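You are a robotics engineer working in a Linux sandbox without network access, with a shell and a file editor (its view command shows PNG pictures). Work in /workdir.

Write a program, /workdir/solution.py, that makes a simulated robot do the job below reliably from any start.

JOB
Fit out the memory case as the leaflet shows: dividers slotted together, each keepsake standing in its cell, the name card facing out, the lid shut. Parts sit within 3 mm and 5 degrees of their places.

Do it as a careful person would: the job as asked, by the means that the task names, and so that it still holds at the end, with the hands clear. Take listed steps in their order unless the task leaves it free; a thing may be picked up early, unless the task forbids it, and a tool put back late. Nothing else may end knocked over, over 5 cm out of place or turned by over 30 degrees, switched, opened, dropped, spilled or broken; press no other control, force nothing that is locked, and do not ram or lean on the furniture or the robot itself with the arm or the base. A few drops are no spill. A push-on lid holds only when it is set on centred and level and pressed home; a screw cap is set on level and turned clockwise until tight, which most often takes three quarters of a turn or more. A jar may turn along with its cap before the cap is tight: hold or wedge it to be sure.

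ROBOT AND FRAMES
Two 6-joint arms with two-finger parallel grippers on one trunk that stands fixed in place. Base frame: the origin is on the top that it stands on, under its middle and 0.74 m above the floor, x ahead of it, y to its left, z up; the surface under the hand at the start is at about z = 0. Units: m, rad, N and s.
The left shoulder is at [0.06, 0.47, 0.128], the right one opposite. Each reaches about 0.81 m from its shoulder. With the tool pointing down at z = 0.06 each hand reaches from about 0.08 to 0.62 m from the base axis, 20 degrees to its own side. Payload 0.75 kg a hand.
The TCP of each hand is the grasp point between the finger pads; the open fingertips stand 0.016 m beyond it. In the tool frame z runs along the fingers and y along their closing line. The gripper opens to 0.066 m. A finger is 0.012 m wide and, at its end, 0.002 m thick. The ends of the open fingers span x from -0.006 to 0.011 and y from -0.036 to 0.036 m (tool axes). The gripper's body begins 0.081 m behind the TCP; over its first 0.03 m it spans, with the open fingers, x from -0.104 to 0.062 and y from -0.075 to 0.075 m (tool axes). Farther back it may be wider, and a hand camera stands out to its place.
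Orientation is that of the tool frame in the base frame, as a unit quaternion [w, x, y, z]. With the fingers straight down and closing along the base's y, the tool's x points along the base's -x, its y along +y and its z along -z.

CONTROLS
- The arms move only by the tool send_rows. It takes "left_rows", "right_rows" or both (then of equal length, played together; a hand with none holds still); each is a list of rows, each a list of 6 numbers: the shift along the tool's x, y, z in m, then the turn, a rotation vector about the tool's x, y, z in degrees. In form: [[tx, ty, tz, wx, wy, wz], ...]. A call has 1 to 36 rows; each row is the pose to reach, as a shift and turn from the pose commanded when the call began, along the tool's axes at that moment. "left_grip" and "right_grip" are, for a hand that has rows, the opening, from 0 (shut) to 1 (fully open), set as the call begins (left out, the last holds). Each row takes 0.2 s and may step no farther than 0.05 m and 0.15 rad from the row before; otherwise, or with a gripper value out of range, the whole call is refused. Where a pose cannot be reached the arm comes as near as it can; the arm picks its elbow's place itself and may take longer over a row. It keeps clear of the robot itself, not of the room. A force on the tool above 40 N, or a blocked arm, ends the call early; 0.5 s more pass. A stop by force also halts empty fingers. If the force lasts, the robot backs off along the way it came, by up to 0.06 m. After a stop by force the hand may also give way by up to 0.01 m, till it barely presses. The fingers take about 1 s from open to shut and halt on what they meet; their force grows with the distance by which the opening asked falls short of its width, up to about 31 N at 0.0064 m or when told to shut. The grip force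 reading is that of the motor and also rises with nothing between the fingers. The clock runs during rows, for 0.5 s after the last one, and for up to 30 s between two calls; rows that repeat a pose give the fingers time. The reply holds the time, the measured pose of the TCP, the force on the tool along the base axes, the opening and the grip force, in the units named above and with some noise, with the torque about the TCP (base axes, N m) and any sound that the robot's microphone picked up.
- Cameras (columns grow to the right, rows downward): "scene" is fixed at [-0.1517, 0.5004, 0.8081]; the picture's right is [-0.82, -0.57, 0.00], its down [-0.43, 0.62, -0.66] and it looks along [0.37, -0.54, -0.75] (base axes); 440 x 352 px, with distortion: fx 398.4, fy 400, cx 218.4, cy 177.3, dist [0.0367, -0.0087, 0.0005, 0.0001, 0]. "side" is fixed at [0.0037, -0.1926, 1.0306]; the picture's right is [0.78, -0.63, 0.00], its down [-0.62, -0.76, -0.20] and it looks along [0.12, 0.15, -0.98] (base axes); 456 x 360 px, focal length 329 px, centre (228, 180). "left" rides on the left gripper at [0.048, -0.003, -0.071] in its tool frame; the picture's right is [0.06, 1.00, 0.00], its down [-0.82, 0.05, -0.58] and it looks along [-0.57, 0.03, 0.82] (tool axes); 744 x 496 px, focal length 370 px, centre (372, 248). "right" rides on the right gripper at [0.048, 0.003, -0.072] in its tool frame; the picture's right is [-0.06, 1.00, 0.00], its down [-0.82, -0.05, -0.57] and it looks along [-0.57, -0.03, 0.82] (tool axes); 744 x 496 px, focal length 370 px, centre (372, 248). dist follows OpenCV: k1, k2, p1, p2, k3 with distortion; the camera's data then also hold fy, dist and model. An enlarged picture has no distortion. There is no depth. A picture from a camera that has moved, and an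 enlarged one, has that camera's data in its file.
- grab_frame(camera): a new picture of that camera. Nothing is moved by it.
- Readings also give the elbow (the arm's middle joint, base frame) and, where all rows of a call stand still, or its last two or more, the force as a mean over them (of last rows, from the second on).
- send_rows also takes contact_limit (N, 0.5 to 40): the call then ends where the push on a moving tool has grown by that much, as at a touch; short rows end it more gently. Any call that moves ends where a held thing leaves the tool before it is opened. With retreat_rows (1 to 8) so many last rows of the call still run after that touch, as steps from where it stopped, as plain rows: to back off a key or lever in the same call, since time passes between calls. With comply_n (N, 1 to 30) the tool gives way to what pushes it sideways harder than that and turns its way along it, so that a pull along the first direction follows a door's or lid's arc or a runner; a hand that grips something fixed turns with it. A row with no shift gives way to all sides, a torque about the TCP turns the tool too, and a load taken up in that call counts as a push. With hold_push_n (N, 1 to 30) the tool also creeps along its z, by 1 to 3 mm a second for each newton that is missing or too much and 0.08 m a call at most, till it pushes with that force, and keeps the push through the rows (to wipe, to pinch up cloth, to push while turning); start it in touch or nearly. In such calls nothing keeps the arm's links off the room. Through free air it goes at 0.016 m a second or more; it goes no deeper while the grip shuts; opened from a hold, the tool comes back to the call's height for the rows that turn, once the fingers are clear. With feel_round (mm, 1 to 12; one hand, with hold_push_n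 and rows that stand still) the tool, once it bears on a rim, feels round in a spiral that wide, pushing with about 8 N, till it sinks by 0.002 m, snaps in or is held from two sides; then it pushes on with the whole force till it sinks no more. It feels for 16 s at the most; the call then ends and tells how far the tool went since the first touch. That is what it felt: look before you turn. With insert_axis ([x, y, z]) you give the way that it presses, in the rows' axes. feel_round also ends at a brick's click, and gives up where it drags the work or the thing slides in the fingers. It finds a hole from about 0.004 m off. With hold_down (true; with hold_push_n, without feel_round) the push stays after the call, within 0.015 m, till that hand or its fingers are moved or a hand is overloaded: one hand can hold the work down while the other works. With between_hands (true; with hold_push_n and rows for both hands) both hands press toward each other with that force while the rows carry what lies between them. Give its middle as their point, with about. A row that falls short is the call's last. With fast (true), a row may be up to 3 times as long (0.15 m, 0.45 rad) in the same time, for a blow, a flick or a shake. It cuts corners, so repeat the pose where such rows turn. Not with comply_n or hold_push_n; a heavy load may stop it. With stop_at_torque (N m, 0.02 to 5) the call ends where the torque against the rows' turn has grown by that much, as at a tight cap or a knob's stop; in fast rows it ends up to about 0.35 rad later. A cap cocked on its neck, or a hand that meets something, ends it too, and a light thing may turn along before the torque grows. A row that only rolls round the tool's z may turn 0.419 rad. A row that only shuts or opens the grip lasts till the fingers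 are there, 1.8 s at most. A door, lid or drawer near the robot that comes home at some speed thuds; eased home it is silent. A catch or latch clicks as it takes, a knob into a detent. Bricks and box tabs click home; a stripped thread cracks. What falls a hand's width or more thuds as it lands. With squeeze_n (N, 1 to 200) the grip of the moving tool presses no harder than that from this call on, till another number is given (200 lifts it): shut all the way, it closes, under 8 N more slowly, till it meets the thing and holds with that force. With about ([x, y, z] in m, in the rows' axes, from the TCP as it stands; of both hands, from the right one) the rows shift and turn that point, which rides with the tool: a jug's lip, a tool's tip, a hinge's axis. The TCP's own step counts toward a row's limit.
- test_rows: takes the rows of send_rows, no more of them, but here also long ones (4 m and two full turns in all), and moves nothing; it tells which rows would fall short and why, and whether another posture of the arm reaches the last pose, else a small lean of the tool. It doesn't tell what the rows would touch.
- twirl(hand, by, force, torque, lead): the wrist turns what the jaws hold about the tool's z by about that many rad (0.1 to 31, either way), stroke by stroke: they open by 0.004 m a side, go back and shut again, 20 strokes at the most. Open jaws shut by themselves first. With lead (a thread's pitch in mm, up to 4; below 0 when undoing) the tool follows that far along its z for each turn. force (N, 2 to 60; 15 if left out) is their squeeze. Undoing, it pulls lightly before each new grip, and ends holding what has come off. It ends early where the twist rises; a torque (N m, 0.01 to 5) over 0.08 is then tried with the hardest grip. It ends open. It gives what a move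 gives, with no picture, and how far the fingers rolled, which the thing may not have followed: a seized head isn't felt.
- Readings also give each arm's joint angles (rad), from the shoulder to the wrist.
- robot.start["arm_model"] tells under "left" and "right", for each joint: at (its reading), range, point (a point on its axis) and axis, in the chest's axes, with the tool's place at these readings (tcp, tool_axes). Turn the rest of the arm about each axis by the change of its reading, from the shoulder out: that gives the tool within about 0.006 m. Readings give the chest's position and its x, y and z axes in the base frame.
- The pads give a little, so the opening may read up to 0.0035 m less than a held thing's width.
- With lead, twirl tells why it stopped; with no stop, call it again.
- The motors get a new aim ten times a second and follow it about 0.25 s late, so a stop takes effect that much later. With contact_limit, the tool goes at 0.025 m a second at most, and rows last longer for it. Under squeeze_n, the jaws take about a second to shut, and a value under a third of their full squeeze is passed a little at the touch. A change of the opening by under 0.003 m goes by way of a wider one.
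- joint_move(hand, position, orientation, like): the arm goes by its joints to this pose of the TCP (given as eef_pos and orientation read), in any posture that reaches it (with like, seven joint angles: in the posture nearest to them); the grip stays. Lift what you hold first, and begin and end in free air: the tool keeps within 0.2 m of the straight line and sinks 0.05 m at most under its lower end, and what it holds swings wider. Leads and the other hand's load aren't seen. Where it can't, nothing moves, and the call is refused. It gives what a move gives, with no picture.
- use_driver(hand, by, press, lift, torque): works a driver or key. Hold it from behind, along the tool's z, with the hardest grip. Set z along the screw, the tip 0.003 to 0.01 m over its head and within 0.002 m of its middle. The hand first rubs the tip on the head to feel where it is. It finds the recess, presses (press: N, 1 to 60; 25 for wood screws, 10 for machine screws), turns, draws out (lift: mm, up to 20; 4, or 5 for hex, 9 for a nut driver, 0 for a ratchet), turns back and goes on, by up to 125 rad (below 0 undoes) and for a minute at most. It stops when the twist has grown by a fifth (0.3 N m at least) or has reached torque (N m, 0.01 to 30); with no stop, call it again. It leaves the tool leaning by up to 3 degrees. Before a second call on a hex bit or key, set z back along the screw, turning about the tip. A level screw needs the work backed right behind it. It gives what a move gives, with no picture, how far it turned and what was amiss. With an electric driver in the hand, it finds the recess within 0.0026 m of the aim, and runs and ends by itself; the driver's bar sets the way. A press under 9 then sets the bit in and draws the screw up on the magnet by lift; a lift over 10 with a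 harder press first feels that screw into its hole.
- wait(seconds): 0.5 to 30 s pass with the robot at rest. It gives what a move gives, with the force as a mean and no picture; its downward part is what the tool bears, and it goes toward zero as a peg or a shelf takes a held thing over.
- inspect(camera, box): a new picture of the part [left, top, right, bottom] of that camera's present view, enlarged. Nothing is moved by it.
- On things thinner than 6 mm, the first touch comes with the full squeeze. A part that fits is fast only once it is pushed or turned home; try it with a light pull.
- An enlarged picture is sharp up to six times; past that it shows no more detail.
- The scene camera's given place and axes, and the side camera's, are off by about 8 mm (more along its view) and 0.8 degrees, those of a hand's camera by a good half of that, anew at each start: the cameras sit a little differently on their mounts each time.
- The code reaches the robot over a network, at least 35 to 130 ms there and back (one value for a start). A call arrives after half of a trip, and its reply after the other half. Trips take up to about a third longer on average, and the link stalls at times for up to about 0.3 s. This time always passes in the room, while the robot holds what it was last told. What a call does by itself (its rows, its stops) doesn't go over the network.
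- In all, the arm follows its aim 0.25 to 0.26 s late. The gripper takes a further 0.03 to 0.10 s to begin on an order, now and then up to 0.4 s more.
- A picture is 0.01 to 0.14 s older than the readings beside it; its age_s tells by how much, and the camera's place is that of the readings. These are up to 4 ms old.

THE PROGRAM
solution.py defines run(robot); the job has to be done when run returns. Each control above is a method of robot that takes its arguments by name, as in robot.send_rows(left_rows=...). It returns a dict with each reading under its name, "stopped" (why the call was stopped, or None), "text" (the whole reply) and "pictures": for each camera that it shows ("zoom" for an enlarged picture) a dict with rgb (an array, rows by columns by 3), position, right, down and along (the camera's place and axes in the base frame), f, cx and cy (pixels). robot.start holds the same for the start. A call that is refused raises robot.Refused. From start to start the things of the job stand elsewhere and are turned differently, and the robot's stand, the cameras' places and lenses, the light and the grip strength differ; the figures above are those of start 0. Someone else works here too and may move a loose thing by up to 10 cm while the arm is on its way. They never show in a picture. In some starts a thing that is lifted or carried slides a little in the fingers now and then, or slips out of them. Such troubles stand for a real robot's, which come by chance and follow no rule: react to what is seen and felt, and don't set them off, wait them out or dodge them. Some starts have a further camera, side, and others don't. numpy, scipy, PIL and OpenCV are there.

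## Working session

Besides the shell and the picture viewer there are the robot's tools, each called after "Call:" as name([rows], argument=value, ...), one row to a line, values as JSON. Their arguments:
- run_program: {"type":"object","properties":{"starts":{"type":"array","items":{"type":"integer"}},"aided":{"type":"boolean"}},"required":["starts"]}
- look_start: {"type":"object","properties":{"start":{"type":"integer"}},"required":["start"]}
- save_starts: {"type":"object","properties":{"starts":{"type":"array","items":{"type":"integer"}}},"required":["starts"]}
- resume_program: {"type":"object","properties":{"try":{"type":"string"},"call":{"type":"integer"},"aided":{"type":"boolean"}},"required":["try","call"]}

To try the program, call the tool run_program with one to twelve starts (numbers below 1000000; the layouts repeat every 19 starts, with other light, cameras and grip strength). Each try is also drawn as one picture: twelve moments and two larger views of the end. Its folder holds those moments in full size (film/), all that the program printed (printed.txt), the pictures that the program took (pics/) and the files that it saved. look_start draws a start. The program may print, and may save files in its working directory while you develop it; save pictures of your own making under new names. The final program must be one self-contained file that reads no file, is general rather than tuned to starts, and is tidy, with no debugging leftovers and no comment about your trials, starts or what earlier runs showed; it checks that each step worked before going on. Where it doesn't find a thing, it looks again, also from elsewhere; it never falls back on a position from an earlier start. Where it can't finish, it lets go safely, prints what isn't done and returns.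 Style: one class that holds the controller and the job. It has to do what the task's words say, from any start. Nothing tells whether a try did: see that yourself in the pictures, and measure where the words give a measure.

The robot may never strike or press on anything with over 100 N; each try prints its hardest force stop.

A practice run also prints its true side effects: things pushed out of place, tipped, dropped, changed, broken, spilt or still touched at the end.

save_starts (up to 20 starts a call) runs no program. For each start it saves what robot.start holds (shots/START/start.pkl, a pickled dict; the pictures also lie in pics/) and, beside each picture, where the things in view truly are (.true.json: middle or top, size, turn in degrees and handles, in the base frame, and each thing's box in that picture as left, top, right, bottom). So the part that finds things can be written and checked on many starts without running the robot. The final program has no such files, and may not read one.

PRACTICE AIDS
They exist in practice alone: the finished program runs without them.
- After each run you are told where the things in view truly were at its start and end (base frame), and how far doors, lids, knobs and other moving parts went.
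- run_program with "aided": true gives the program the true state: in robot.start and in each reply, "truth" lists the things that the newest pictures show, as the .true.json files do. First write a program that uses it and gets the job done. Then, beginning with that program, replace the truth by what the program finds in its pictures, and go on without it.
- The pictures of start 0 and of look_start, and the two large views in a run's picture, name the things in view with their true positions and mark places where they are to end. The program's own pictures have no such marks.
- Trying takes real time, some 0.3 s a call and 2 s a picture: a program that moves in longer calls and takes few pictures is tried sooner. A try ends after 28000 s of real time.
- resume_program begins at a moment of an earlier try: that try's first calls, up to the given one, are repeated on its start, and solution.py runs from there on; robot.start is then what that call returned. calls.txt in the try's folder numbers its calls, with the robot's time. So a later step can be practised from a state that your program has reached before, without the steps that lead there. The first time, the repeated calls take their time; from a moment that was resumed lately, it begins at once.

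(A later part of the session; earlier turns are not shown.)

View /workdir/tmp/m1.png

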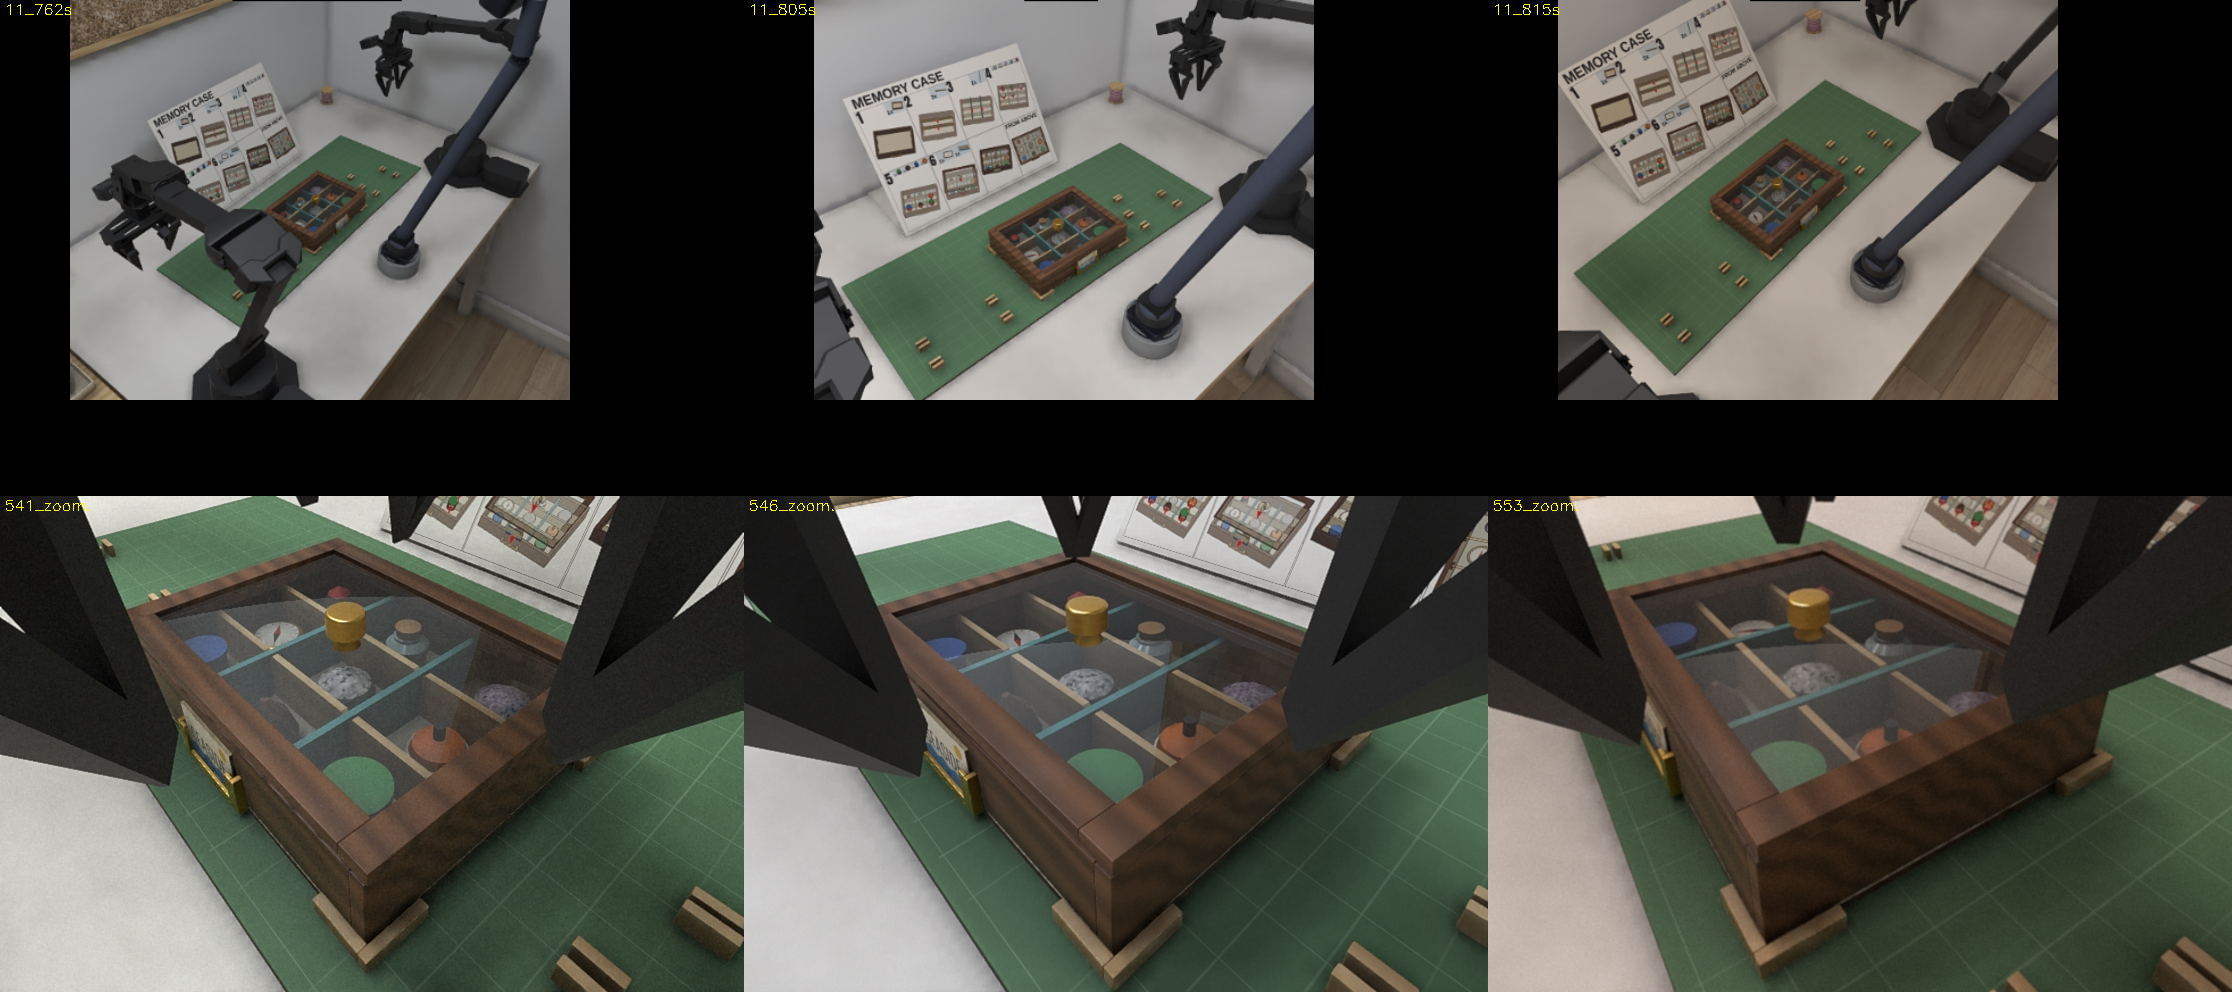

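```bash
cd /workdir; ls runs/034_start112/pics/*.png | xargs -n1 basename | tail -36 | tr '\n' ' '; echo; ls runs/034_start121/pics/*.png | xargs -n1 basename | awk -F_ '$1>170 && $1<330' | tr '\n' ' '; echo;  ls runs/034_start122/pics/*.png | xargs -n1 basename | awk -F_ '$1>160 && $1<290' | tr '\n' ' '
```

```text
357_right.png 359_right.png 361_right.png 363_right.png 373_right.png 384_right.png 386_right.png 388_right.png 396_right.png 403_right.png 405_right.png 407_right.png 416_right.png 429_right.png 432_right.png 434_right.png 443_right.png 454_right.png 458_left.png 461_left.png 470_left.png 482_left.png 486_right.png 488_right.png 496_right.png 497_zoom.png 504_right.png 505_zoom.png 510_zoom.png 511_zoom.png 515_zoom.png 517_left.png 521_left.png 531_zoom.png 536_zoom.png 541_zoom.png 
172_right.png 173_zoom.png 180_right.png 181_zoom.png 183_right.png 184_zoom.png 189_zoom.png 192_right.png 198_right.png 204_right.png 218_right.png 221_right.png 224_right.png 233_right.png 242_right.png 244_right.png 246_right.png 258_right.png 261_right.png 263_right.png 272_right.png 281_right.png 283_right.png 290_right.png 297_right.png 299_right.png 301_right.png 308_right.png 324_right.png 328_left.png 
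167_right.png 168_zoom.png 170_right.png 171_zoom.png 176_zoom.png 179_right.png 182_right.png 194_right.png 197_right.png 199_right.png 209_right.png 221_right.png 223_right.png 225_right.png 232_right.png 245_right.png 248_right.png 251_right.png 260_right.png 271_right.png 275_left.png 280_left.png 288_left.png 
```

```bash
cd /workdir && cmp solution.py tmp/final_v3.py && echo same; wc -l solution.py; python3 -c "import ast;ast.parse(open('solution.py').read());print('ok')"; grep -n "open(\|imwrite\|truth\|pickle\|np.load\|np.save" solution.py | head; grep -n "^class \|^def " solution.py; ls
```

```text
same
1965 solution.py
ok
24:class Trouble(Exception):
28:class Hopeless(Exception):
34:def pose(p=(0, 0, 0), R=np.eye(3)):
40:def inv(T):
44:def apply(T, P):
48:def rot(w):
52:def turn(w):
56:def at(x, y, z, yaw=0):
61:def nudge(T, d, about=None):
67:def raised(T, dz):
71:def above(T, other):
76:def delta(A, B):
81:def lever(r):
88:def spread(shift, angle, axes=np.eye(4)):
94:def heading(T):
98:def swung(T, p, axis):
104:def tool(p, yaw, pitch=0, roll=0):
152:def shape(boxes, lines=(), printed=False, level=None):
176:def board_shape():
192:def case_shape():
205:def painted(form, *boxes):
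211:def box_skin(boxes, spacing):
228:def divider_shape(colour, paint, half, slot, side):
235:def round_shape(tip, foot, *bands):
251:def leaning(points, tilt):
257:def skin(outline, paints, spacing):
338:class MemoryCaseJob:
1964:def run(robot):
build.py
pics
runs
shots
solution.py
src
start0
tmp
```

Call:
run_program(starts=[124,125,126,127,128,129,130])

```text
start 124: the program ran to its end; ended at 704 s after 503 calls; force stops 0; side effects: none; picture: runs/035_start124/film.png
truly, at the start (base frame, m): long divider middle [0.185, 0.245, 0.021], turned -90.0 degrees; short divider middle [0.185, -0.245, 0.021], turned -90.0 degrees; long divider middle [0.232, 0.245, 0.021], turned -90.0 degrees; short divider middle [0.232, -0.245, 0.021], turned -90.0 degrees; model lighthouse middle [0.432, -0.151, 0.022], turned 27.0 degrees; little sand jar middle [0.343, -0.29, 0.022], turned 25.0 degrees; sea urchin shell middle [0.412, 0.08, 0.017], turned 170.0 degrees; pocket compass middle [0.444, -0.215, 0.013], turned 34.0 degrees; beach pebble middle [0.442, -0.079, 0.016], turned 129.0 degrees; model buoy middle [0.138, -0.251, 0.017], turned -144.0 degrees; kite string reel middle [0.514, -0.317, 0.013], turned 94.0 degrees; green-topped film tub middle [0.397, 0.03, 0.021], turned 177.0 degrees; glazed lid middle [0.369, 0.298, 0.021], turned 82.0 degrees; seaside name card middle [0.285, -0.21, 0.022], turned -90.0 degrees; memory case middle [0.262, -0.015, 0.028], turned -90.0 degrees; green project board middle [0.3, -0.01, 0.009], turned -90.0 degrees
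truly, at the end (base frame, m): long divider middle [0.238, -0.014, 0.026], turned -90.0 degrees; short divider middle [0.264, -0.051, 0.026], turned 179.0 degrees; long divider middle [0.29, -0.015, 0.026], turned -90.0 degrees; short divider middle [0.264, 0.021, 0.026], turned -180.0 degrees; model lighthouse middle [0.318, 0.057, 0.027], turned -18.0 degrees; little sand jar middle [0.316, -0.015, 0.027], turned -7.0 degrees; sea urchin shell middle [0.316, -0.087, 0.022], turned -145.0 degrees; pocket compass middle [0.264, 0.057, 0.018], turned -26.0 degrees; beach pebble middle [0.265, -0.015, 0.021], turned 84.0 degrees; model buoy middle [0.265, -0.087, 0.026], turned -174.0 degrees; kite string reel middle [0.211, 0.058, 0.024], turned 79.0 degrees; larch cone middle [0.212, -0.016, 0.027], turned 161.0 degrees; green-topped film tub middle [0.212, -0.086, 0.026], turned -137.0 degrees; glazed lid middle [0.265, -0.016, 0.059], turned 90.0 degrees; seaside name card middle [0.179, -0.014, 0.028], turned -90.0 degrees; folded cream baby top middle [0.403, 0.736, 0.034], turned -89.0 degrees

start 125: the program ran to its end; ended at 617 s after 448 calls; force stops 0; side effects: none; picture: runs/035_start125/film.png
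truly, at the start (base frame, m): long divider middle [0.235, 0.195, 0.021], turned -90.0 degrees; short divider middle [0.235, -0.295, 0.021], turned -90.0 degrees; long divider middle [0.282, 0.195, 0.021], turned -90.0 degrees; short divider middle [0.282, -0.295, 0.021], turned -90.0 degrees; model lighthouse middle [0.188, -0.299, 0.019], turned 6.0 degrees; little sand jar middle [0.309, -0.451, 0.019], turned -171.0 degrees; sea urchin shell middle [0.491, 0.021, 0.017], turned -69.0 degrees; pocket compass middle [0.232, -0.493, 0.007], turned 112.0 degrees; beach pebble middle [0.462, -0.106, 0.016], turned -110.0 degrees; model buoy middle [0.439, -0.327, 0.021], turned 55.0 degrees; kite string reel middle [0.164, -0.178, 0.013], turned -150.0 degrees; larch cone middle [0.174, -0.119, 0.016], turned -1.0 degrees; green-topped film tub middle [0.443, -0.18, 0.021], turned -144.0 degrees; glazed lid middle [0.408, 0.2, 0.021], turned -90.0 degrees; seaside name card middle [0.335, -0.26, 0.022], turned -90.0 degrees; memory case middle [0.312, -0.065, 0.028], turned -90.0 degrees
truly, at the end (base frame, m): long divider middle [0.288, -0.064, 0.026], turned -90.0 degrees; short divider middle [0.314, -0.101, 0.026], turned 180.0 degrees; long divider middle [0.34, -0.064, 0.026], turned -90.0 degrees; short divider middle [0.314, -0.029, 0.026], turned 180.0 degrees; model lighthouse middle [0.368, 0.008, 0.027], turned -36.0 degrees; little sand jar middle [0.366, -0.065, 0.027], turned -171.0 degrees; sea urchin shell middle [0.366, -0.137, 0.022], turned -116.0 degrees; pocket compass middle [0.314, 0.007, 0.018], turned 112.0 degrees; beach pebble middle [0.314, -0.065, 0.021], turned -154.0 degrees; model buoy middle [0.315, -0.137, 0.026], turned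 40.0 degrees; kite string reel middle [0.263, 0.008, 0.024], turned 151.0 degrees; larch cone middle [0.263, -0.064, 0.027], turned -45.0 degrees; green-topped film tub middle [0.262, -0.136, 0.026], turned -174.0 degrees; glazed lid middle [0.315, -0.065, 0.059], turned -90.0 degrees; seaside name card middle [0.229, -0.064, 0.028], turned -90.0 degrees; memory case middle [0.312, -0.065, 0.028], turned -90.0 degrees

start 126: the program ran to its end; ended at 585 s after 404 calls; force stops 0; side effects: none; picture: runs/035_start126/film.png
truly, at the start (base frame, m): long divider middle [0.185, 0.245, 0.021], turned -90.0 degrees; short divider middle [0.185, -0.245, 0.021], turned -90.0 degrees; long divider middle [0.232, 0.245, 0.021], turned -90.0 degrees; short divider middle [0.232, -0.245, 0.021], turned -90.0 degrees; model lighthouse middle [0.245, -0.358, 0.022], turned 51.0 degrees; little sand jar middle [0.398, -0.286, 0.022], turned 175.0 degrees; sea urchin shell middle [0.12, 0.035, 0.011], turned 34.0 degrees; pocket compass middle [0.345, -0.383, 0.013], turned 24.0 degrees; beach pebble middle [0.335, -0.224, 0.016], turned -122.0 degrees; model buoy middle [0.306, -0.313, 0.021], turned 67.0 degrees; kite string reel middle [0.506, -0.298, 0.013], turned -129.0 degrees; larch cone middle [0.14, -0.244, 0.018], turned -92.0 degrees; green-topped film tub middle [0.408, -0.192, 0.021], turned 5.0 degrees; glazed lid middle [0.345, 0.308, 0.021], turned 92.0 degrees; seaside name card middle [0.285, -0.21, 0.022], turned -90.0 degrees; memory case middle [0.262, -0.015, 0.028], turned -90.0 degrees
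truly, at the end (base frame, m): long divider middle [0.239, -0.016, 0.026], turned -90.0 degrees; short divider middle [0.265, -0.051, 0.026], turned -179.0 degrees; long divider middle [0.291, -0.015, 0.026], turned -90.0 degrees; short divider middle [0.266, 0.021, 0.026], turned -180.0 degrees; model lighthouse middle [0.318, 0.058, 0.027], turned -159.0 degrees; little sand jar middle [0.316, -0.015, 0.027], turned 145.0 degrees; sea urchin shell middle [0.317, -0.086, 0.022], turned -10.0 degrees; pocket compass middle [0.265, 0.056, 0.018], turned 9.0 degrees; beach pebble middle [0.265, -0.015, 0.021], turned -167.0 degrees; model buoy middle [0.265, -0.086, 0.026], turned 36.0 degrees; kite string reel middle [0.214, 0.057, 0.024], turned -145.0 degrees; larch cone middle [0.213, -0.015, 0.027], turned -112.0 degrees; green-topped film tub middle [0.213, -0.087, 0.026], turned -26.0 degrees; glazed lid middle [0.267, -0.016, 0.059], turned 90.0 degrees; seaside name card middle [0.18, -0.014, 0.028], turned -90.0 degrees; green twine spool middle [0.615, 0.54, 0.025], turned 90.0 degrees

start 127: the program ran to its end; ended at 657 s after 447 calls; force stops 0; side effects: none; picture: runs/035_start127/film.png
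truly, at the start (base frame, m): long divider middle [0.185, 0.245, 0.021], turned -90.0 degrees; short divider middle [0.185, -0.245, 0.021], turned -90.0 degrees; long divider middle [0.232, 0.245, 0.021], turned -90.0 degrees; short divider middle [0.232, -0.245, 0.021], turned -90.0 degrees; model lighthouse middle [0.1, -0.155, 0.016], turned 146.0 degrees; little sand jar middle [0.41, -0.052, 0.022], turned -98.0 degrees; sea urchin shell middle [0.401, -0.115, 0.017], turned 80.0 degrees; pocket compass middle [0.061, -0.254, 0.007], turned -20.0 degrees; beach pebble middle [0.411, -0.295, 0.016], turned -146.0 degrees; model buoy middle [0.403, -0.216, 0.021], turned 63.0 degrees; kite string reel middle [0.523, -0.246, 0.013], turned -115.0 degrees; larch cone middle [0.395, -0.4, 0.018], turned -81.0 degrees; green-topped film tub middle [0.109, -0.012, 0.015], turned 98.0 degrees; glazed lid middle [0.358, 0.25, 0.021], turned -90.0 degrees; seaside name card middle [0.285, -0.21, 0.022], turned -90.0 degrees; memory case middle [0.262, -0.015, 0.028], turned -90.0 degrees
truly, at the end (base frame, m): long divider middle [0.239, -0.014, 0.026], turned -90.0 degrees; short divider middle [0.265, -0.051, 0.026], turned 179.0 degrees; long divider middle [0.291, -0.014, 0.026], turned -90.0 degrees; short divider middle [0.265, 0.022, 0.026], turned 180.0 degrees; model lighthouse middle [0.317, 0.057, 0.027], turned 67.0 degrees; little sand jar middle [0.317, -0.015, 0.027], turned -144.0 degrees; sea urchin shell middle [0.317, -0.086, 0.022], turned 36.0 degrees; pocket compass middle [0.265, 0.057, 0.018], turned -111.0 degrees; beach pebble middle [0.264, -0.014, 0.021], turned -175.0 degrees; model buoy middle [0.266, -0.087, 0.026], turned 32.0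 degrees; kite string reel middle [0.213, 0.057, 0.024], turned 139.0 degrees; larch cone middle [0.213, -0.015, 0.027], turned -156.0 degrees; green-topped film tub middle [0.214, -0.087, 0.026], turned 83.0 degrees; glazed lid middle [0.266, -0.014, 0.059], turned -90.0 degrees; seaside name card middle [0.179, -0.014, 0.028], turned -89.0 degrees; folded cream baby top middle [0.402, 0.736, 0.034], turned -89.0 degrees

start 128: the program ran to its end; ended at 622 s after 441 calls; force stops 0; side effects: none; picture: runs/035_start128/film.png
truly, at the start (base frame, m): long divider middle [0.185, 0.245, 0.021], turned -90.0 degrees; short divider middle [0.185, -0.245, 0.021], turned -90.0 degrees; long divider middle [0.232, 0.245, 0.021], turned -90.0 degrees; short divider middle [0.232, -0.245, 0.021], turned -90.0 degrees; model lighthouse middle [0.14, -0.246, 0.019], turned 94.0 degrees; little sand jar middle [0.152, -0.16, 0.022], turned 82.0 degrees; sea urchin shell middle [0.412, 0.08, 0.017], turned 170.0 degrees; pocket compass middle [0.28, -0.273, 0.013], turned 106.0 degrees; beach pebble middle [0.445, -0.066, 0.016], turned 158.0 degrees; model buoy middle [0.401, -0.311, 0.021], turned -144.0 degrees; kite string reel middle [0.22, -0.351, 0.019], turned -83.0 degrees; larch cone middle [0.381, -0.239, 0.022], turned 35.0 degrees; green-topped film tub middle [0.412, 0.012, 0.021], turned 50.0 degrees; glazed lid middle [0.358, 0.25, 0.021], turned -90.0 degrees; seaside name card middle [0.285, -0.21, 0.022], turned -90.0 degrees; memory case middle [0.262, -0.015, 0.028], turned -90.0 degrees
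truly, at the end (base frame, m): long divider middle [0.24, -0.016, 0.026], turned -90.0 degrees; short divider middle [0.266, -0.051, 0.026], turned -179.0 degrees; long divider middle [0.292, -0.015, 0.026], turned -90.0 degrees; short divider middle [0.266, 0.021, 0.026], turned -180.0 degrees; model lighthouse middle [0.318, 0.057, 0.027], turned 54.0 degrees; little sand jar middle [0.317, -0.015, 0.027], turned 8.0 degrees; sea urchin shell middle [0.317, -0.088, 0.022], turned -146.0 degrees; pocket compass middle [0.266, 0.056, 0.018], turned 76.0 degrees; beach pebble middle [0.266, -0.016, 0.021], turned 114.0 degrees; model buoy middle [0.266, -0.087, 0.026], turned -159.0 degrees; kite string reel middle [0.214, 0.056, 0.024], turned -113.0 degrees; larch cone middle [0.214, -0.015, 0.027], turned 5.0 degrees; green-topped film tub middle [0.214, -0.088, 0.026], turned 110.0 degrees; glazed lid middle [0.267, -0.016, 0.059], turned -90.0 degrees; seaside name card middle [0.18, -0.015, 0.028], turned -90.0 degrees; cream keepsake tray middle [0.402, 0.74, 0.013], turned -90.0 degrees

start 129: the program ran to its end; ended at 676 s after 465 calls; force stops 0; side effects: none; picture: runs/035_start129/film.png
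truly, at the start (base frame, m): long divider middle [0.185, 0.245, 0.021], turned -90.0 degrees; short divider middle [0.185, -0.245, 0.021], turned -90.0 degrees; long divider middle [0.232, 0.245, 0.021], turned -90.0 degrees; short divider middle [0.232, -0.245, 0.021], turned -90.0 degrees; model lighthouse middle [0.52, -0.257, 0.016], turned 127.0 degrees; little sand jar middle [0.139, 0.022, 0.019], turned 111.0 degrees; sea urchin shell middle [0.412, 0.08, 0.017], turned 170.0 degrees; pocket compass middle [0.41, -0.299, 0.013], turned 21.0 degrees; beach pebble middle [0.412, -0.056, 0.016], turned -110.0 degrees; model buoy middle [0.346, -0.388, 0.021], turned -22.0 degrees; kite string reel middle [0.304, -0.272, 0.019], turned 57.0 degrees; larch cone middle [0.101, -0.183, 0.016], turned 89.0 degrees; green-topped film tub middle [0.103, 0.095, 0.015], turned -165.0 degrees; glazed lid middle [0.336, 0.291, 0.021], turned -88.0 degrees; seaside name card middle [0.285, -0.21, 0.022], turned -90.0 degrees; memory case middle [0.262, -0.015, 0.028], turned -90.0 degrees
truly, at the end (base frame, m): long divider middle [0.239, -0.016, 0.026], turned -90.0 degrees; short divider middle [0.265, -0.052, 0.026], turned -180.0 degrees; long divider middle [0.291, -0.016, 0.026], turned -90.0 degrees; short divider middle [0.266, 0.02, 0.026], turned 180.0 degrees; model lighthouse middle [0.317, 0.056, 0.027], turned 23.0 degrees; little sand jar middle [0.318, -0.015, 0.027], turned 66.0 degrees; sea urchin shell middle [0.317, -0.087, 0.022], turned -161.0 degrees; pocket compass middle [0.266, 0.055, 0.018], turned -9.0 degrees; beach pebble middle [0.265, -0.016, 0.021], turned -155.0 degrees; model buoy middle [0.266, -0.088, 0.026], turned -38.0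 degrees; kite string reel middle [0.212, 0.057, 0.024], turned 27.0 degrees; larch cone middle [0.212, -0.016, 0.027], turned 14.0 degrees; green-topped film tub middle [0.213, -0.089, 0.026], turned 102.0 degrees; glazed lid middle [0.266, -0.017, 0.059], turned -90.0 degrees; seaside name card middle [0.18, -0.016, 0.028], turned -89.0 degrees; folded cream baby top middle [0.402, 0.736, 0.034], turned -89.0 degrees

start 130: the program ran to its end; ended at 748 s after 500 calls; force stops 0; side effects: none; picture: runs/035_start130/film.png
truly, at the start (base frame, m): long divider middle [0.185, 0.195, 0.021], turned -90.0 degrees; short divider middle [0.185, -0.295, 0.021], turned -90.0 degrees; long divider middle [0.232, 0.195, 0.021], turned -90.0 degrees; short divider middle [0.232, -0.295, 0.021], turned -90.0 degrees; model lighthouse middle [0.315, -0.263, 0.022], turned -14.0 degrees; little sand jar middle [0.093, -0.217, 0.016], turned 30.0 degrees; sea urchin shell middle [0.42, 0.001, 0.017], turned -92.0 degrees; pocket compass middle [0.369, -0.418, 0.013], turned 149.0 degrees; beach pebble middle [0.438, -0.07, 0.016], turned -39.0 degrees; model buoy middle [0.285, -0.435, 0.021], turned -15.0 degrees; kite string reel middle [0.361, -0.338, 0.019], turned -105.0 degrees; larch cone middle [0.024, -0.307, 0.016], turned 148.0 degrees; green-topped film tub middle [0.516, -0.338, 0.015], turned 127.0 degrees; glazed lid middle [0.358, 0.2, 0.021], turned -90.0 degrees; seaside name card middle [0.285, -0.26, 0.022], turned -90.0 degrees; memory case middle [0.262, -0.065, 0.028], turned -90.0 degrees
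truly, at the end (base frame, m): long divider middle [0.238, -0.066, 0.026], turned -90.0 degrees; short divider middle [0.264, -0.101, 0.026], turned 180.0 degrees; long divider middle [0.29, -0.066, 0.026], turned -90.0 degrees; short divider middle [0.264, -0.03, 0.026], turned 180.0 degrees; model lighthouse middle [0.317, 0.006, 0.027], turned -28.0 degrees; little sand jar middle [0.317, -0.066, 0.027], turned -45.0 degrees; sea urchin shell middle [0.316, -0.137, 0.022], turned -136.0 degrees; pocket compass middle [0.265, 0.006, 0.018], turned 150.0 degrees; beach pebble middle [0.266, -0.066, 0.021], turned -84.0 degrees; model buoy middle [0.266, -0.138, 0.026], turned -30.0 degrees; kite string reel middle [0.213, 0.006, 0.024], turned -135.0 degrees; larch cone middle [0.214, -0.066, 0.027], turned 12.0 degrees; green-topped film tub middle [0.212, -0.138, 0.026], turned 171.0 degrees; glazed lid middle [0.266, -0.066, 0.059], turned -90.0 degrees; seaside name card middle [0.18, -0.065, 0.028], turned -90.0 degrees; cream keepsake tray middle [0.402, 0.69, 0.013], turned -90.0 degrees
```

```bash
cd /workdir; for s in 124 125 126 127 128 129 130; do echo "== $s"; cat runs/035_start$s/printed.txt | cut -c1-220 | head -20; done; ls runs/035_start124 runs/035_start124/film
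```

```text
== 124
== 125
== 126
== 127
== 128
== 129
== 130
runs/035_start124:
calls.txt
film
film.png
pics
printed.txt
solution.py

runs/035_start124/film:
00_0s.png
01_36s.png
02_75s.png
03_98s.png
04_128s.png
05_161s.png
06_215s.png
07_268s.png
08_336s.png
09_436s.png
10_573s.png
11_704s.png
```

View /workdir/runs/035_start124/film.png

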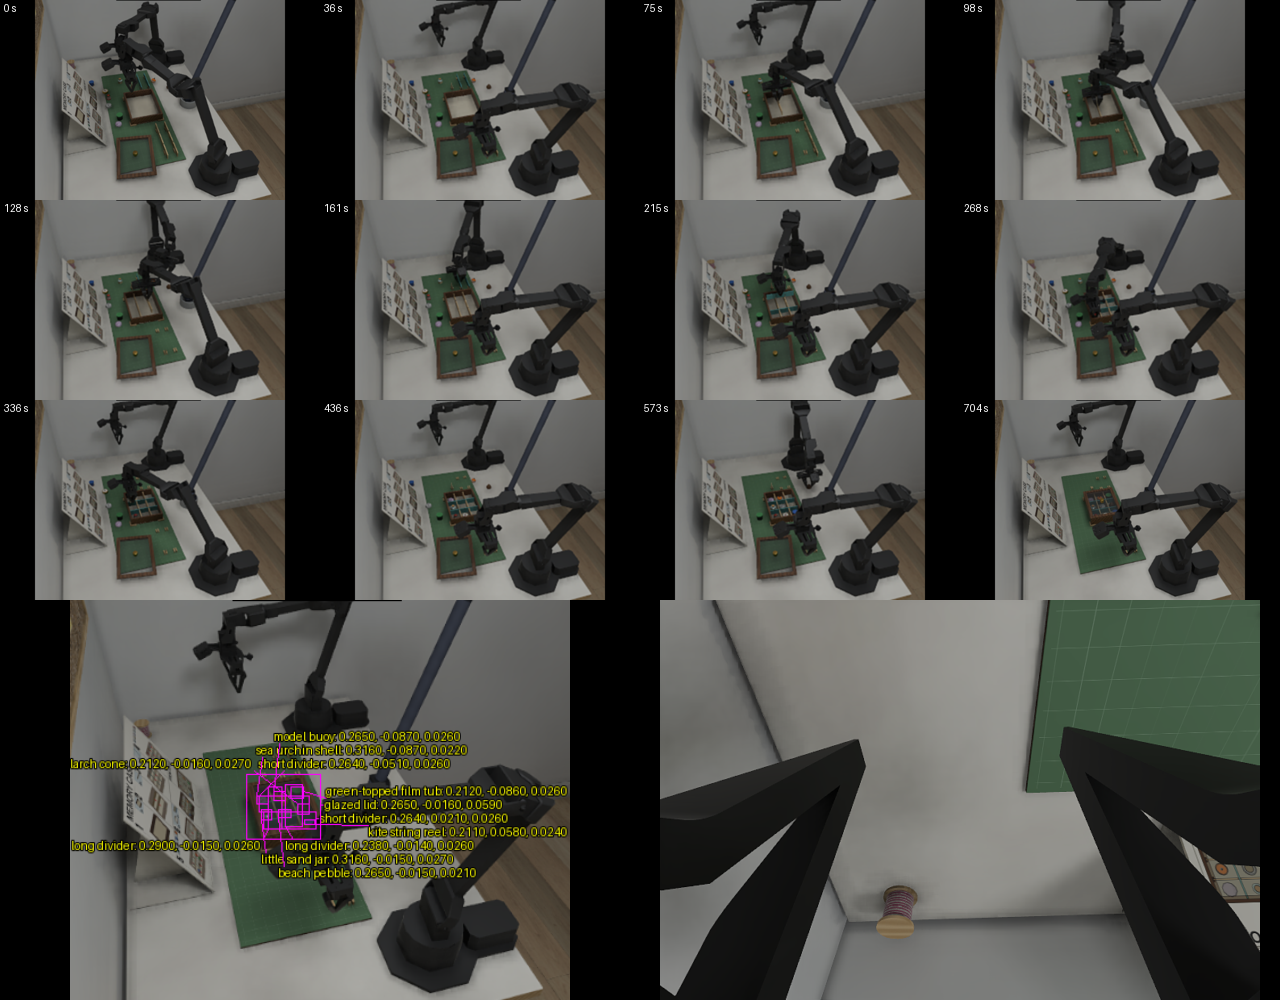

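```bash
cd /workdir; cat > tmp/chk35.py <<'E'
import numpy as np
# order: long, short, long, short, 9 keepsakes, lid, card
nom=np.array([(-26,0,26),(0,-36,26),(26,0,26),(0,36,26),(52,72,27),(52,0,27),(52,-72,22),(0,72,18),(0,0,21),(0,-72,26),(-52,72,24),(-52,0,27),(-52,-72,26),(0,0,59),(-85.7,0,28)])
D={124:[(238,-14,26),(264,-51,26),(290,-15,26),(264,21,26),(318,57,27),(316,-15,27),(316,-87,22),(264,57,18),(265,-15,21),(265,-87,26),(211,58,24),(212,-16,27),(212,-86,26),(265,-16,59),(179,-14,28)],
125:[(288,-64,26),(314,-101,26),(340,-64,26),(314,-29,26),(368,8,27),(366,-65,27),(366,-137,22),(314,7,18),(314,-65,21),(315,-137,26),(263,8,24),(263,-64,27),(262,-136,26),(315,-65,59),(229,-64,28)],
126:[(239,-16,26),(265,-51,26),(291,-15,26),(266,21,26),(318,58,27),(316,-15,27),(317,-86,22),(265,56,18),(265,-15,21),(265,-86,26),(214,57,24),(213,-15,27),(213,-87,26),(267,-16,59),(180,-14,28)],
127:[(239,-14,26),(265,-51,26),(291,-14,26),(265,22,26),(317,57,27),(317,-15,27),(317,-86,22),(265,57,18),(264,-14,21),(266,-87,26),(213,57,24),(213,-15,27),(214,-87,26),(266,-14,59),(179,-14,28)],
128:[(240,-16,26),(266,-51,26),(292,-15,26),(266,21,26),(318,57,27),(317,-15,27),(317,-88,22),(266,56,18),(266,-16,21),(266,-87,26),(214,56,24),(214,-15,27),(214,-88,26),(267,-16,59),(180,-15,28)],
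129:[(239,-16,26),(265,-52,26),(291,-16,26),(266,20,26),(317,56,27),(318,-15,27),(317,-87,22),(266,55,18),(265,-16,21),(266,-88,26),(212,57,24),(212,-16,27),(213,-89,26),(266,-17,59),(180,-16,28)],
130:[(238,-66,26),(264,-101,26),(290,-66,26),(264,-30,26),(317,6,27),(317,-66,27),(316,-137,22),(265,6,18),(266,-66,21),(266,-138,26),(213,6,24),(214,-66,27),(212,-138,26),(266,-66,59),(180,-65,28)]}
for s,P in D.items():
    P=np.array(P,float); d=P-nom; c=d[:4].mean(0); c[2]=0
    e=np.linalg.norm(d-c,axis=1); print(s,c.round(1),'max',e.max().round(1),'at',e.argmax(),'dz',np.abs(d[:,2]).max())
E
python3 tmp/chk35.py
for s in 124 125 126 127 128 129 130; do ls runs/035_start$s/pics/*.png | tail -4 | xargs -n1 basename | tr '\n' ' '; echo; done
python3 - <<'E'
from PIL import Image
import glob
W,H=496,330
sheet=Image.new('RGB',(W*3,H*3))
for i,s in enumerate(range(124,131)):
    f=sorted(p for p in glob.glob(f'/workdir/runs/035_start{s}/pics/*.png') if 'left' in p.split('/')[-1] or 'right' in p.split('/')[-1] or 'zoom' in p.split('/')[-1])[-1]
    print(f)
    sheet.paste(Image.open(f).convert('RGB').resize((W,H)),((i%3)*W,(i//3)*H))
sheet.save('/workdir/tmp/end35.png')
E
```

```text
124 [264.  -14.8   0. ] max 2.0 at 4 dz 0.0
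125 [314.  -64.5   0. ] max 2.1 at 4 dz 0.0
126 [265.2 -15.2   0. ] max 1.9 at 13 dz 0.0
127 [265.  -14.2   0. ] max 1.2 at 9 dz 0.0
128 [266.  -15.2   0. ] max 1.2 at 6 dz 0.0
129 [265.2 -16.    0. ] max 1.6 at 10 dz 0.0
130 [264.  -65.8   0. ] max 2.0 at 8 dz 0.0
528_left.png 537_zoom.png 543_zoom.png 547_zoom.png 
471_left.png 480_zoom.png 486_zoom.png 490_zoom.png 
426_left.png 435_zoom.png 441_zoom.png 445_zoom.png 
470_left.png 479_zoom.png 486_zoom.png 490_zoom.png 
464_left.png 474_zoom.png 478_zoom.png 482_zoom.png 
491_left.png 499_zoom.png 505_zoom.png 509_zoom.png 
526_left.png 534_zoom.png 542_zoom.png 546_zoom.png 
/workdir/runs/035_start124/pics/547_zoom.png
/workdir/runs/035_start125/pics/490_zoom.png
/workdir/runs/035_start126/pics/445_zoom.png
/workdir/runs/035_start127/pics/490_zoom.png
/workdir/runs/035_start128/pics/482_zoom.png
/workdir/runs/035_start129/pics/509_zoom.png
/workdir/runs/035_start130/pics/546_zoom.png
```

View /workdir/tmp/end35.png

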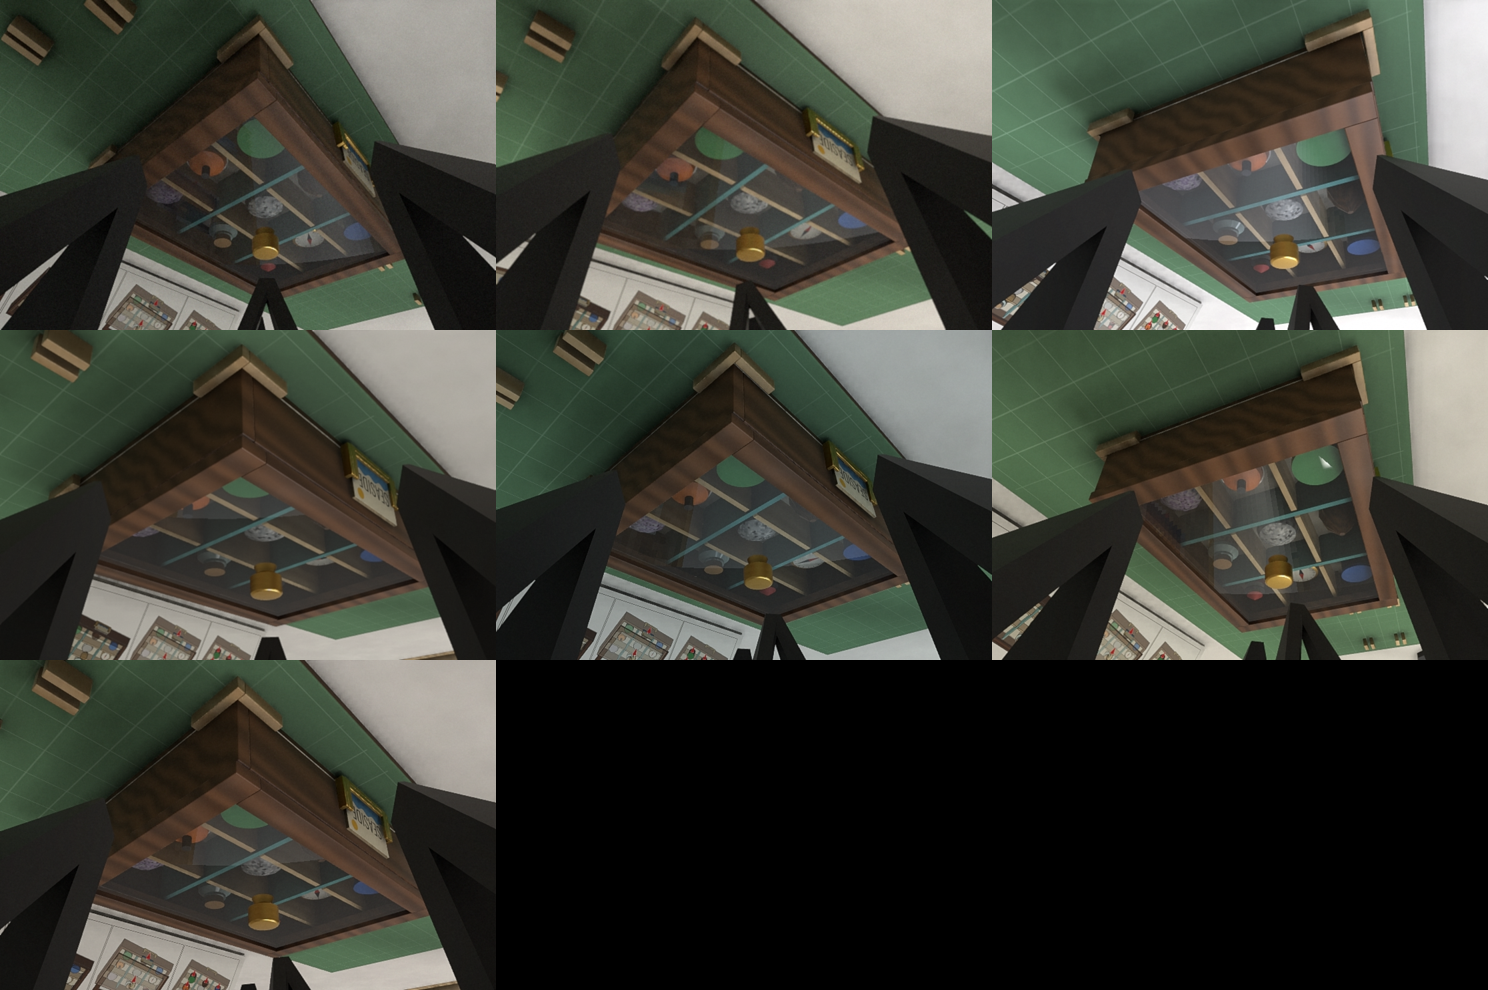

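```bash
cd /workdir; cmp solution.py runs/035_start124/solution.py && echo identical; grep -n "#" solution.py | grep -in "start \|run \|trial\|debug\|earlier\|tried" | head; sed -n 1,32p solution.py; tail -5 solution.py; grep -il "thud\|crack" runs/03[45]_start*/calls.txt
```

```text
identical
"""Fit out the memory case: dividers, keepsakes, name card and lid, in the leaflet's order.

Every picture is matched against a model of the board and its parts. That gives the true
pose of each hand (the motors' readings are off by millimetres) and of each part. While one
hand sets a tight part in, the other watches it. Poses are 4 x 4 matrices in the base frame;
a small change of a pose is a 6-vector: a shift of its origin and a turn about that origin.
"""
import functools
import itertools
from types import SimpleNamespace as NS

import cv2
import numpy as np
from scipy.linalg import block_diag
from scipy.ndimage import gaussian_filter1d
from scipy.spatial.transform import Rotation

MM = 0.001
DEG = np.pi / 180
HANDS = ("left", "right")
OTHER = {"left": "right", "right": "left"}


class Trouble(Exception):
    """A step did not work out."""


class Hopeless(Exception):
    """Going on would do more harm than good."""


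# ---------------------------------------------------------------- poses
            print(f"The hands are not parked: {trouble}.")


def run(robot):
    MemoryCaseJob(robot).run()
```

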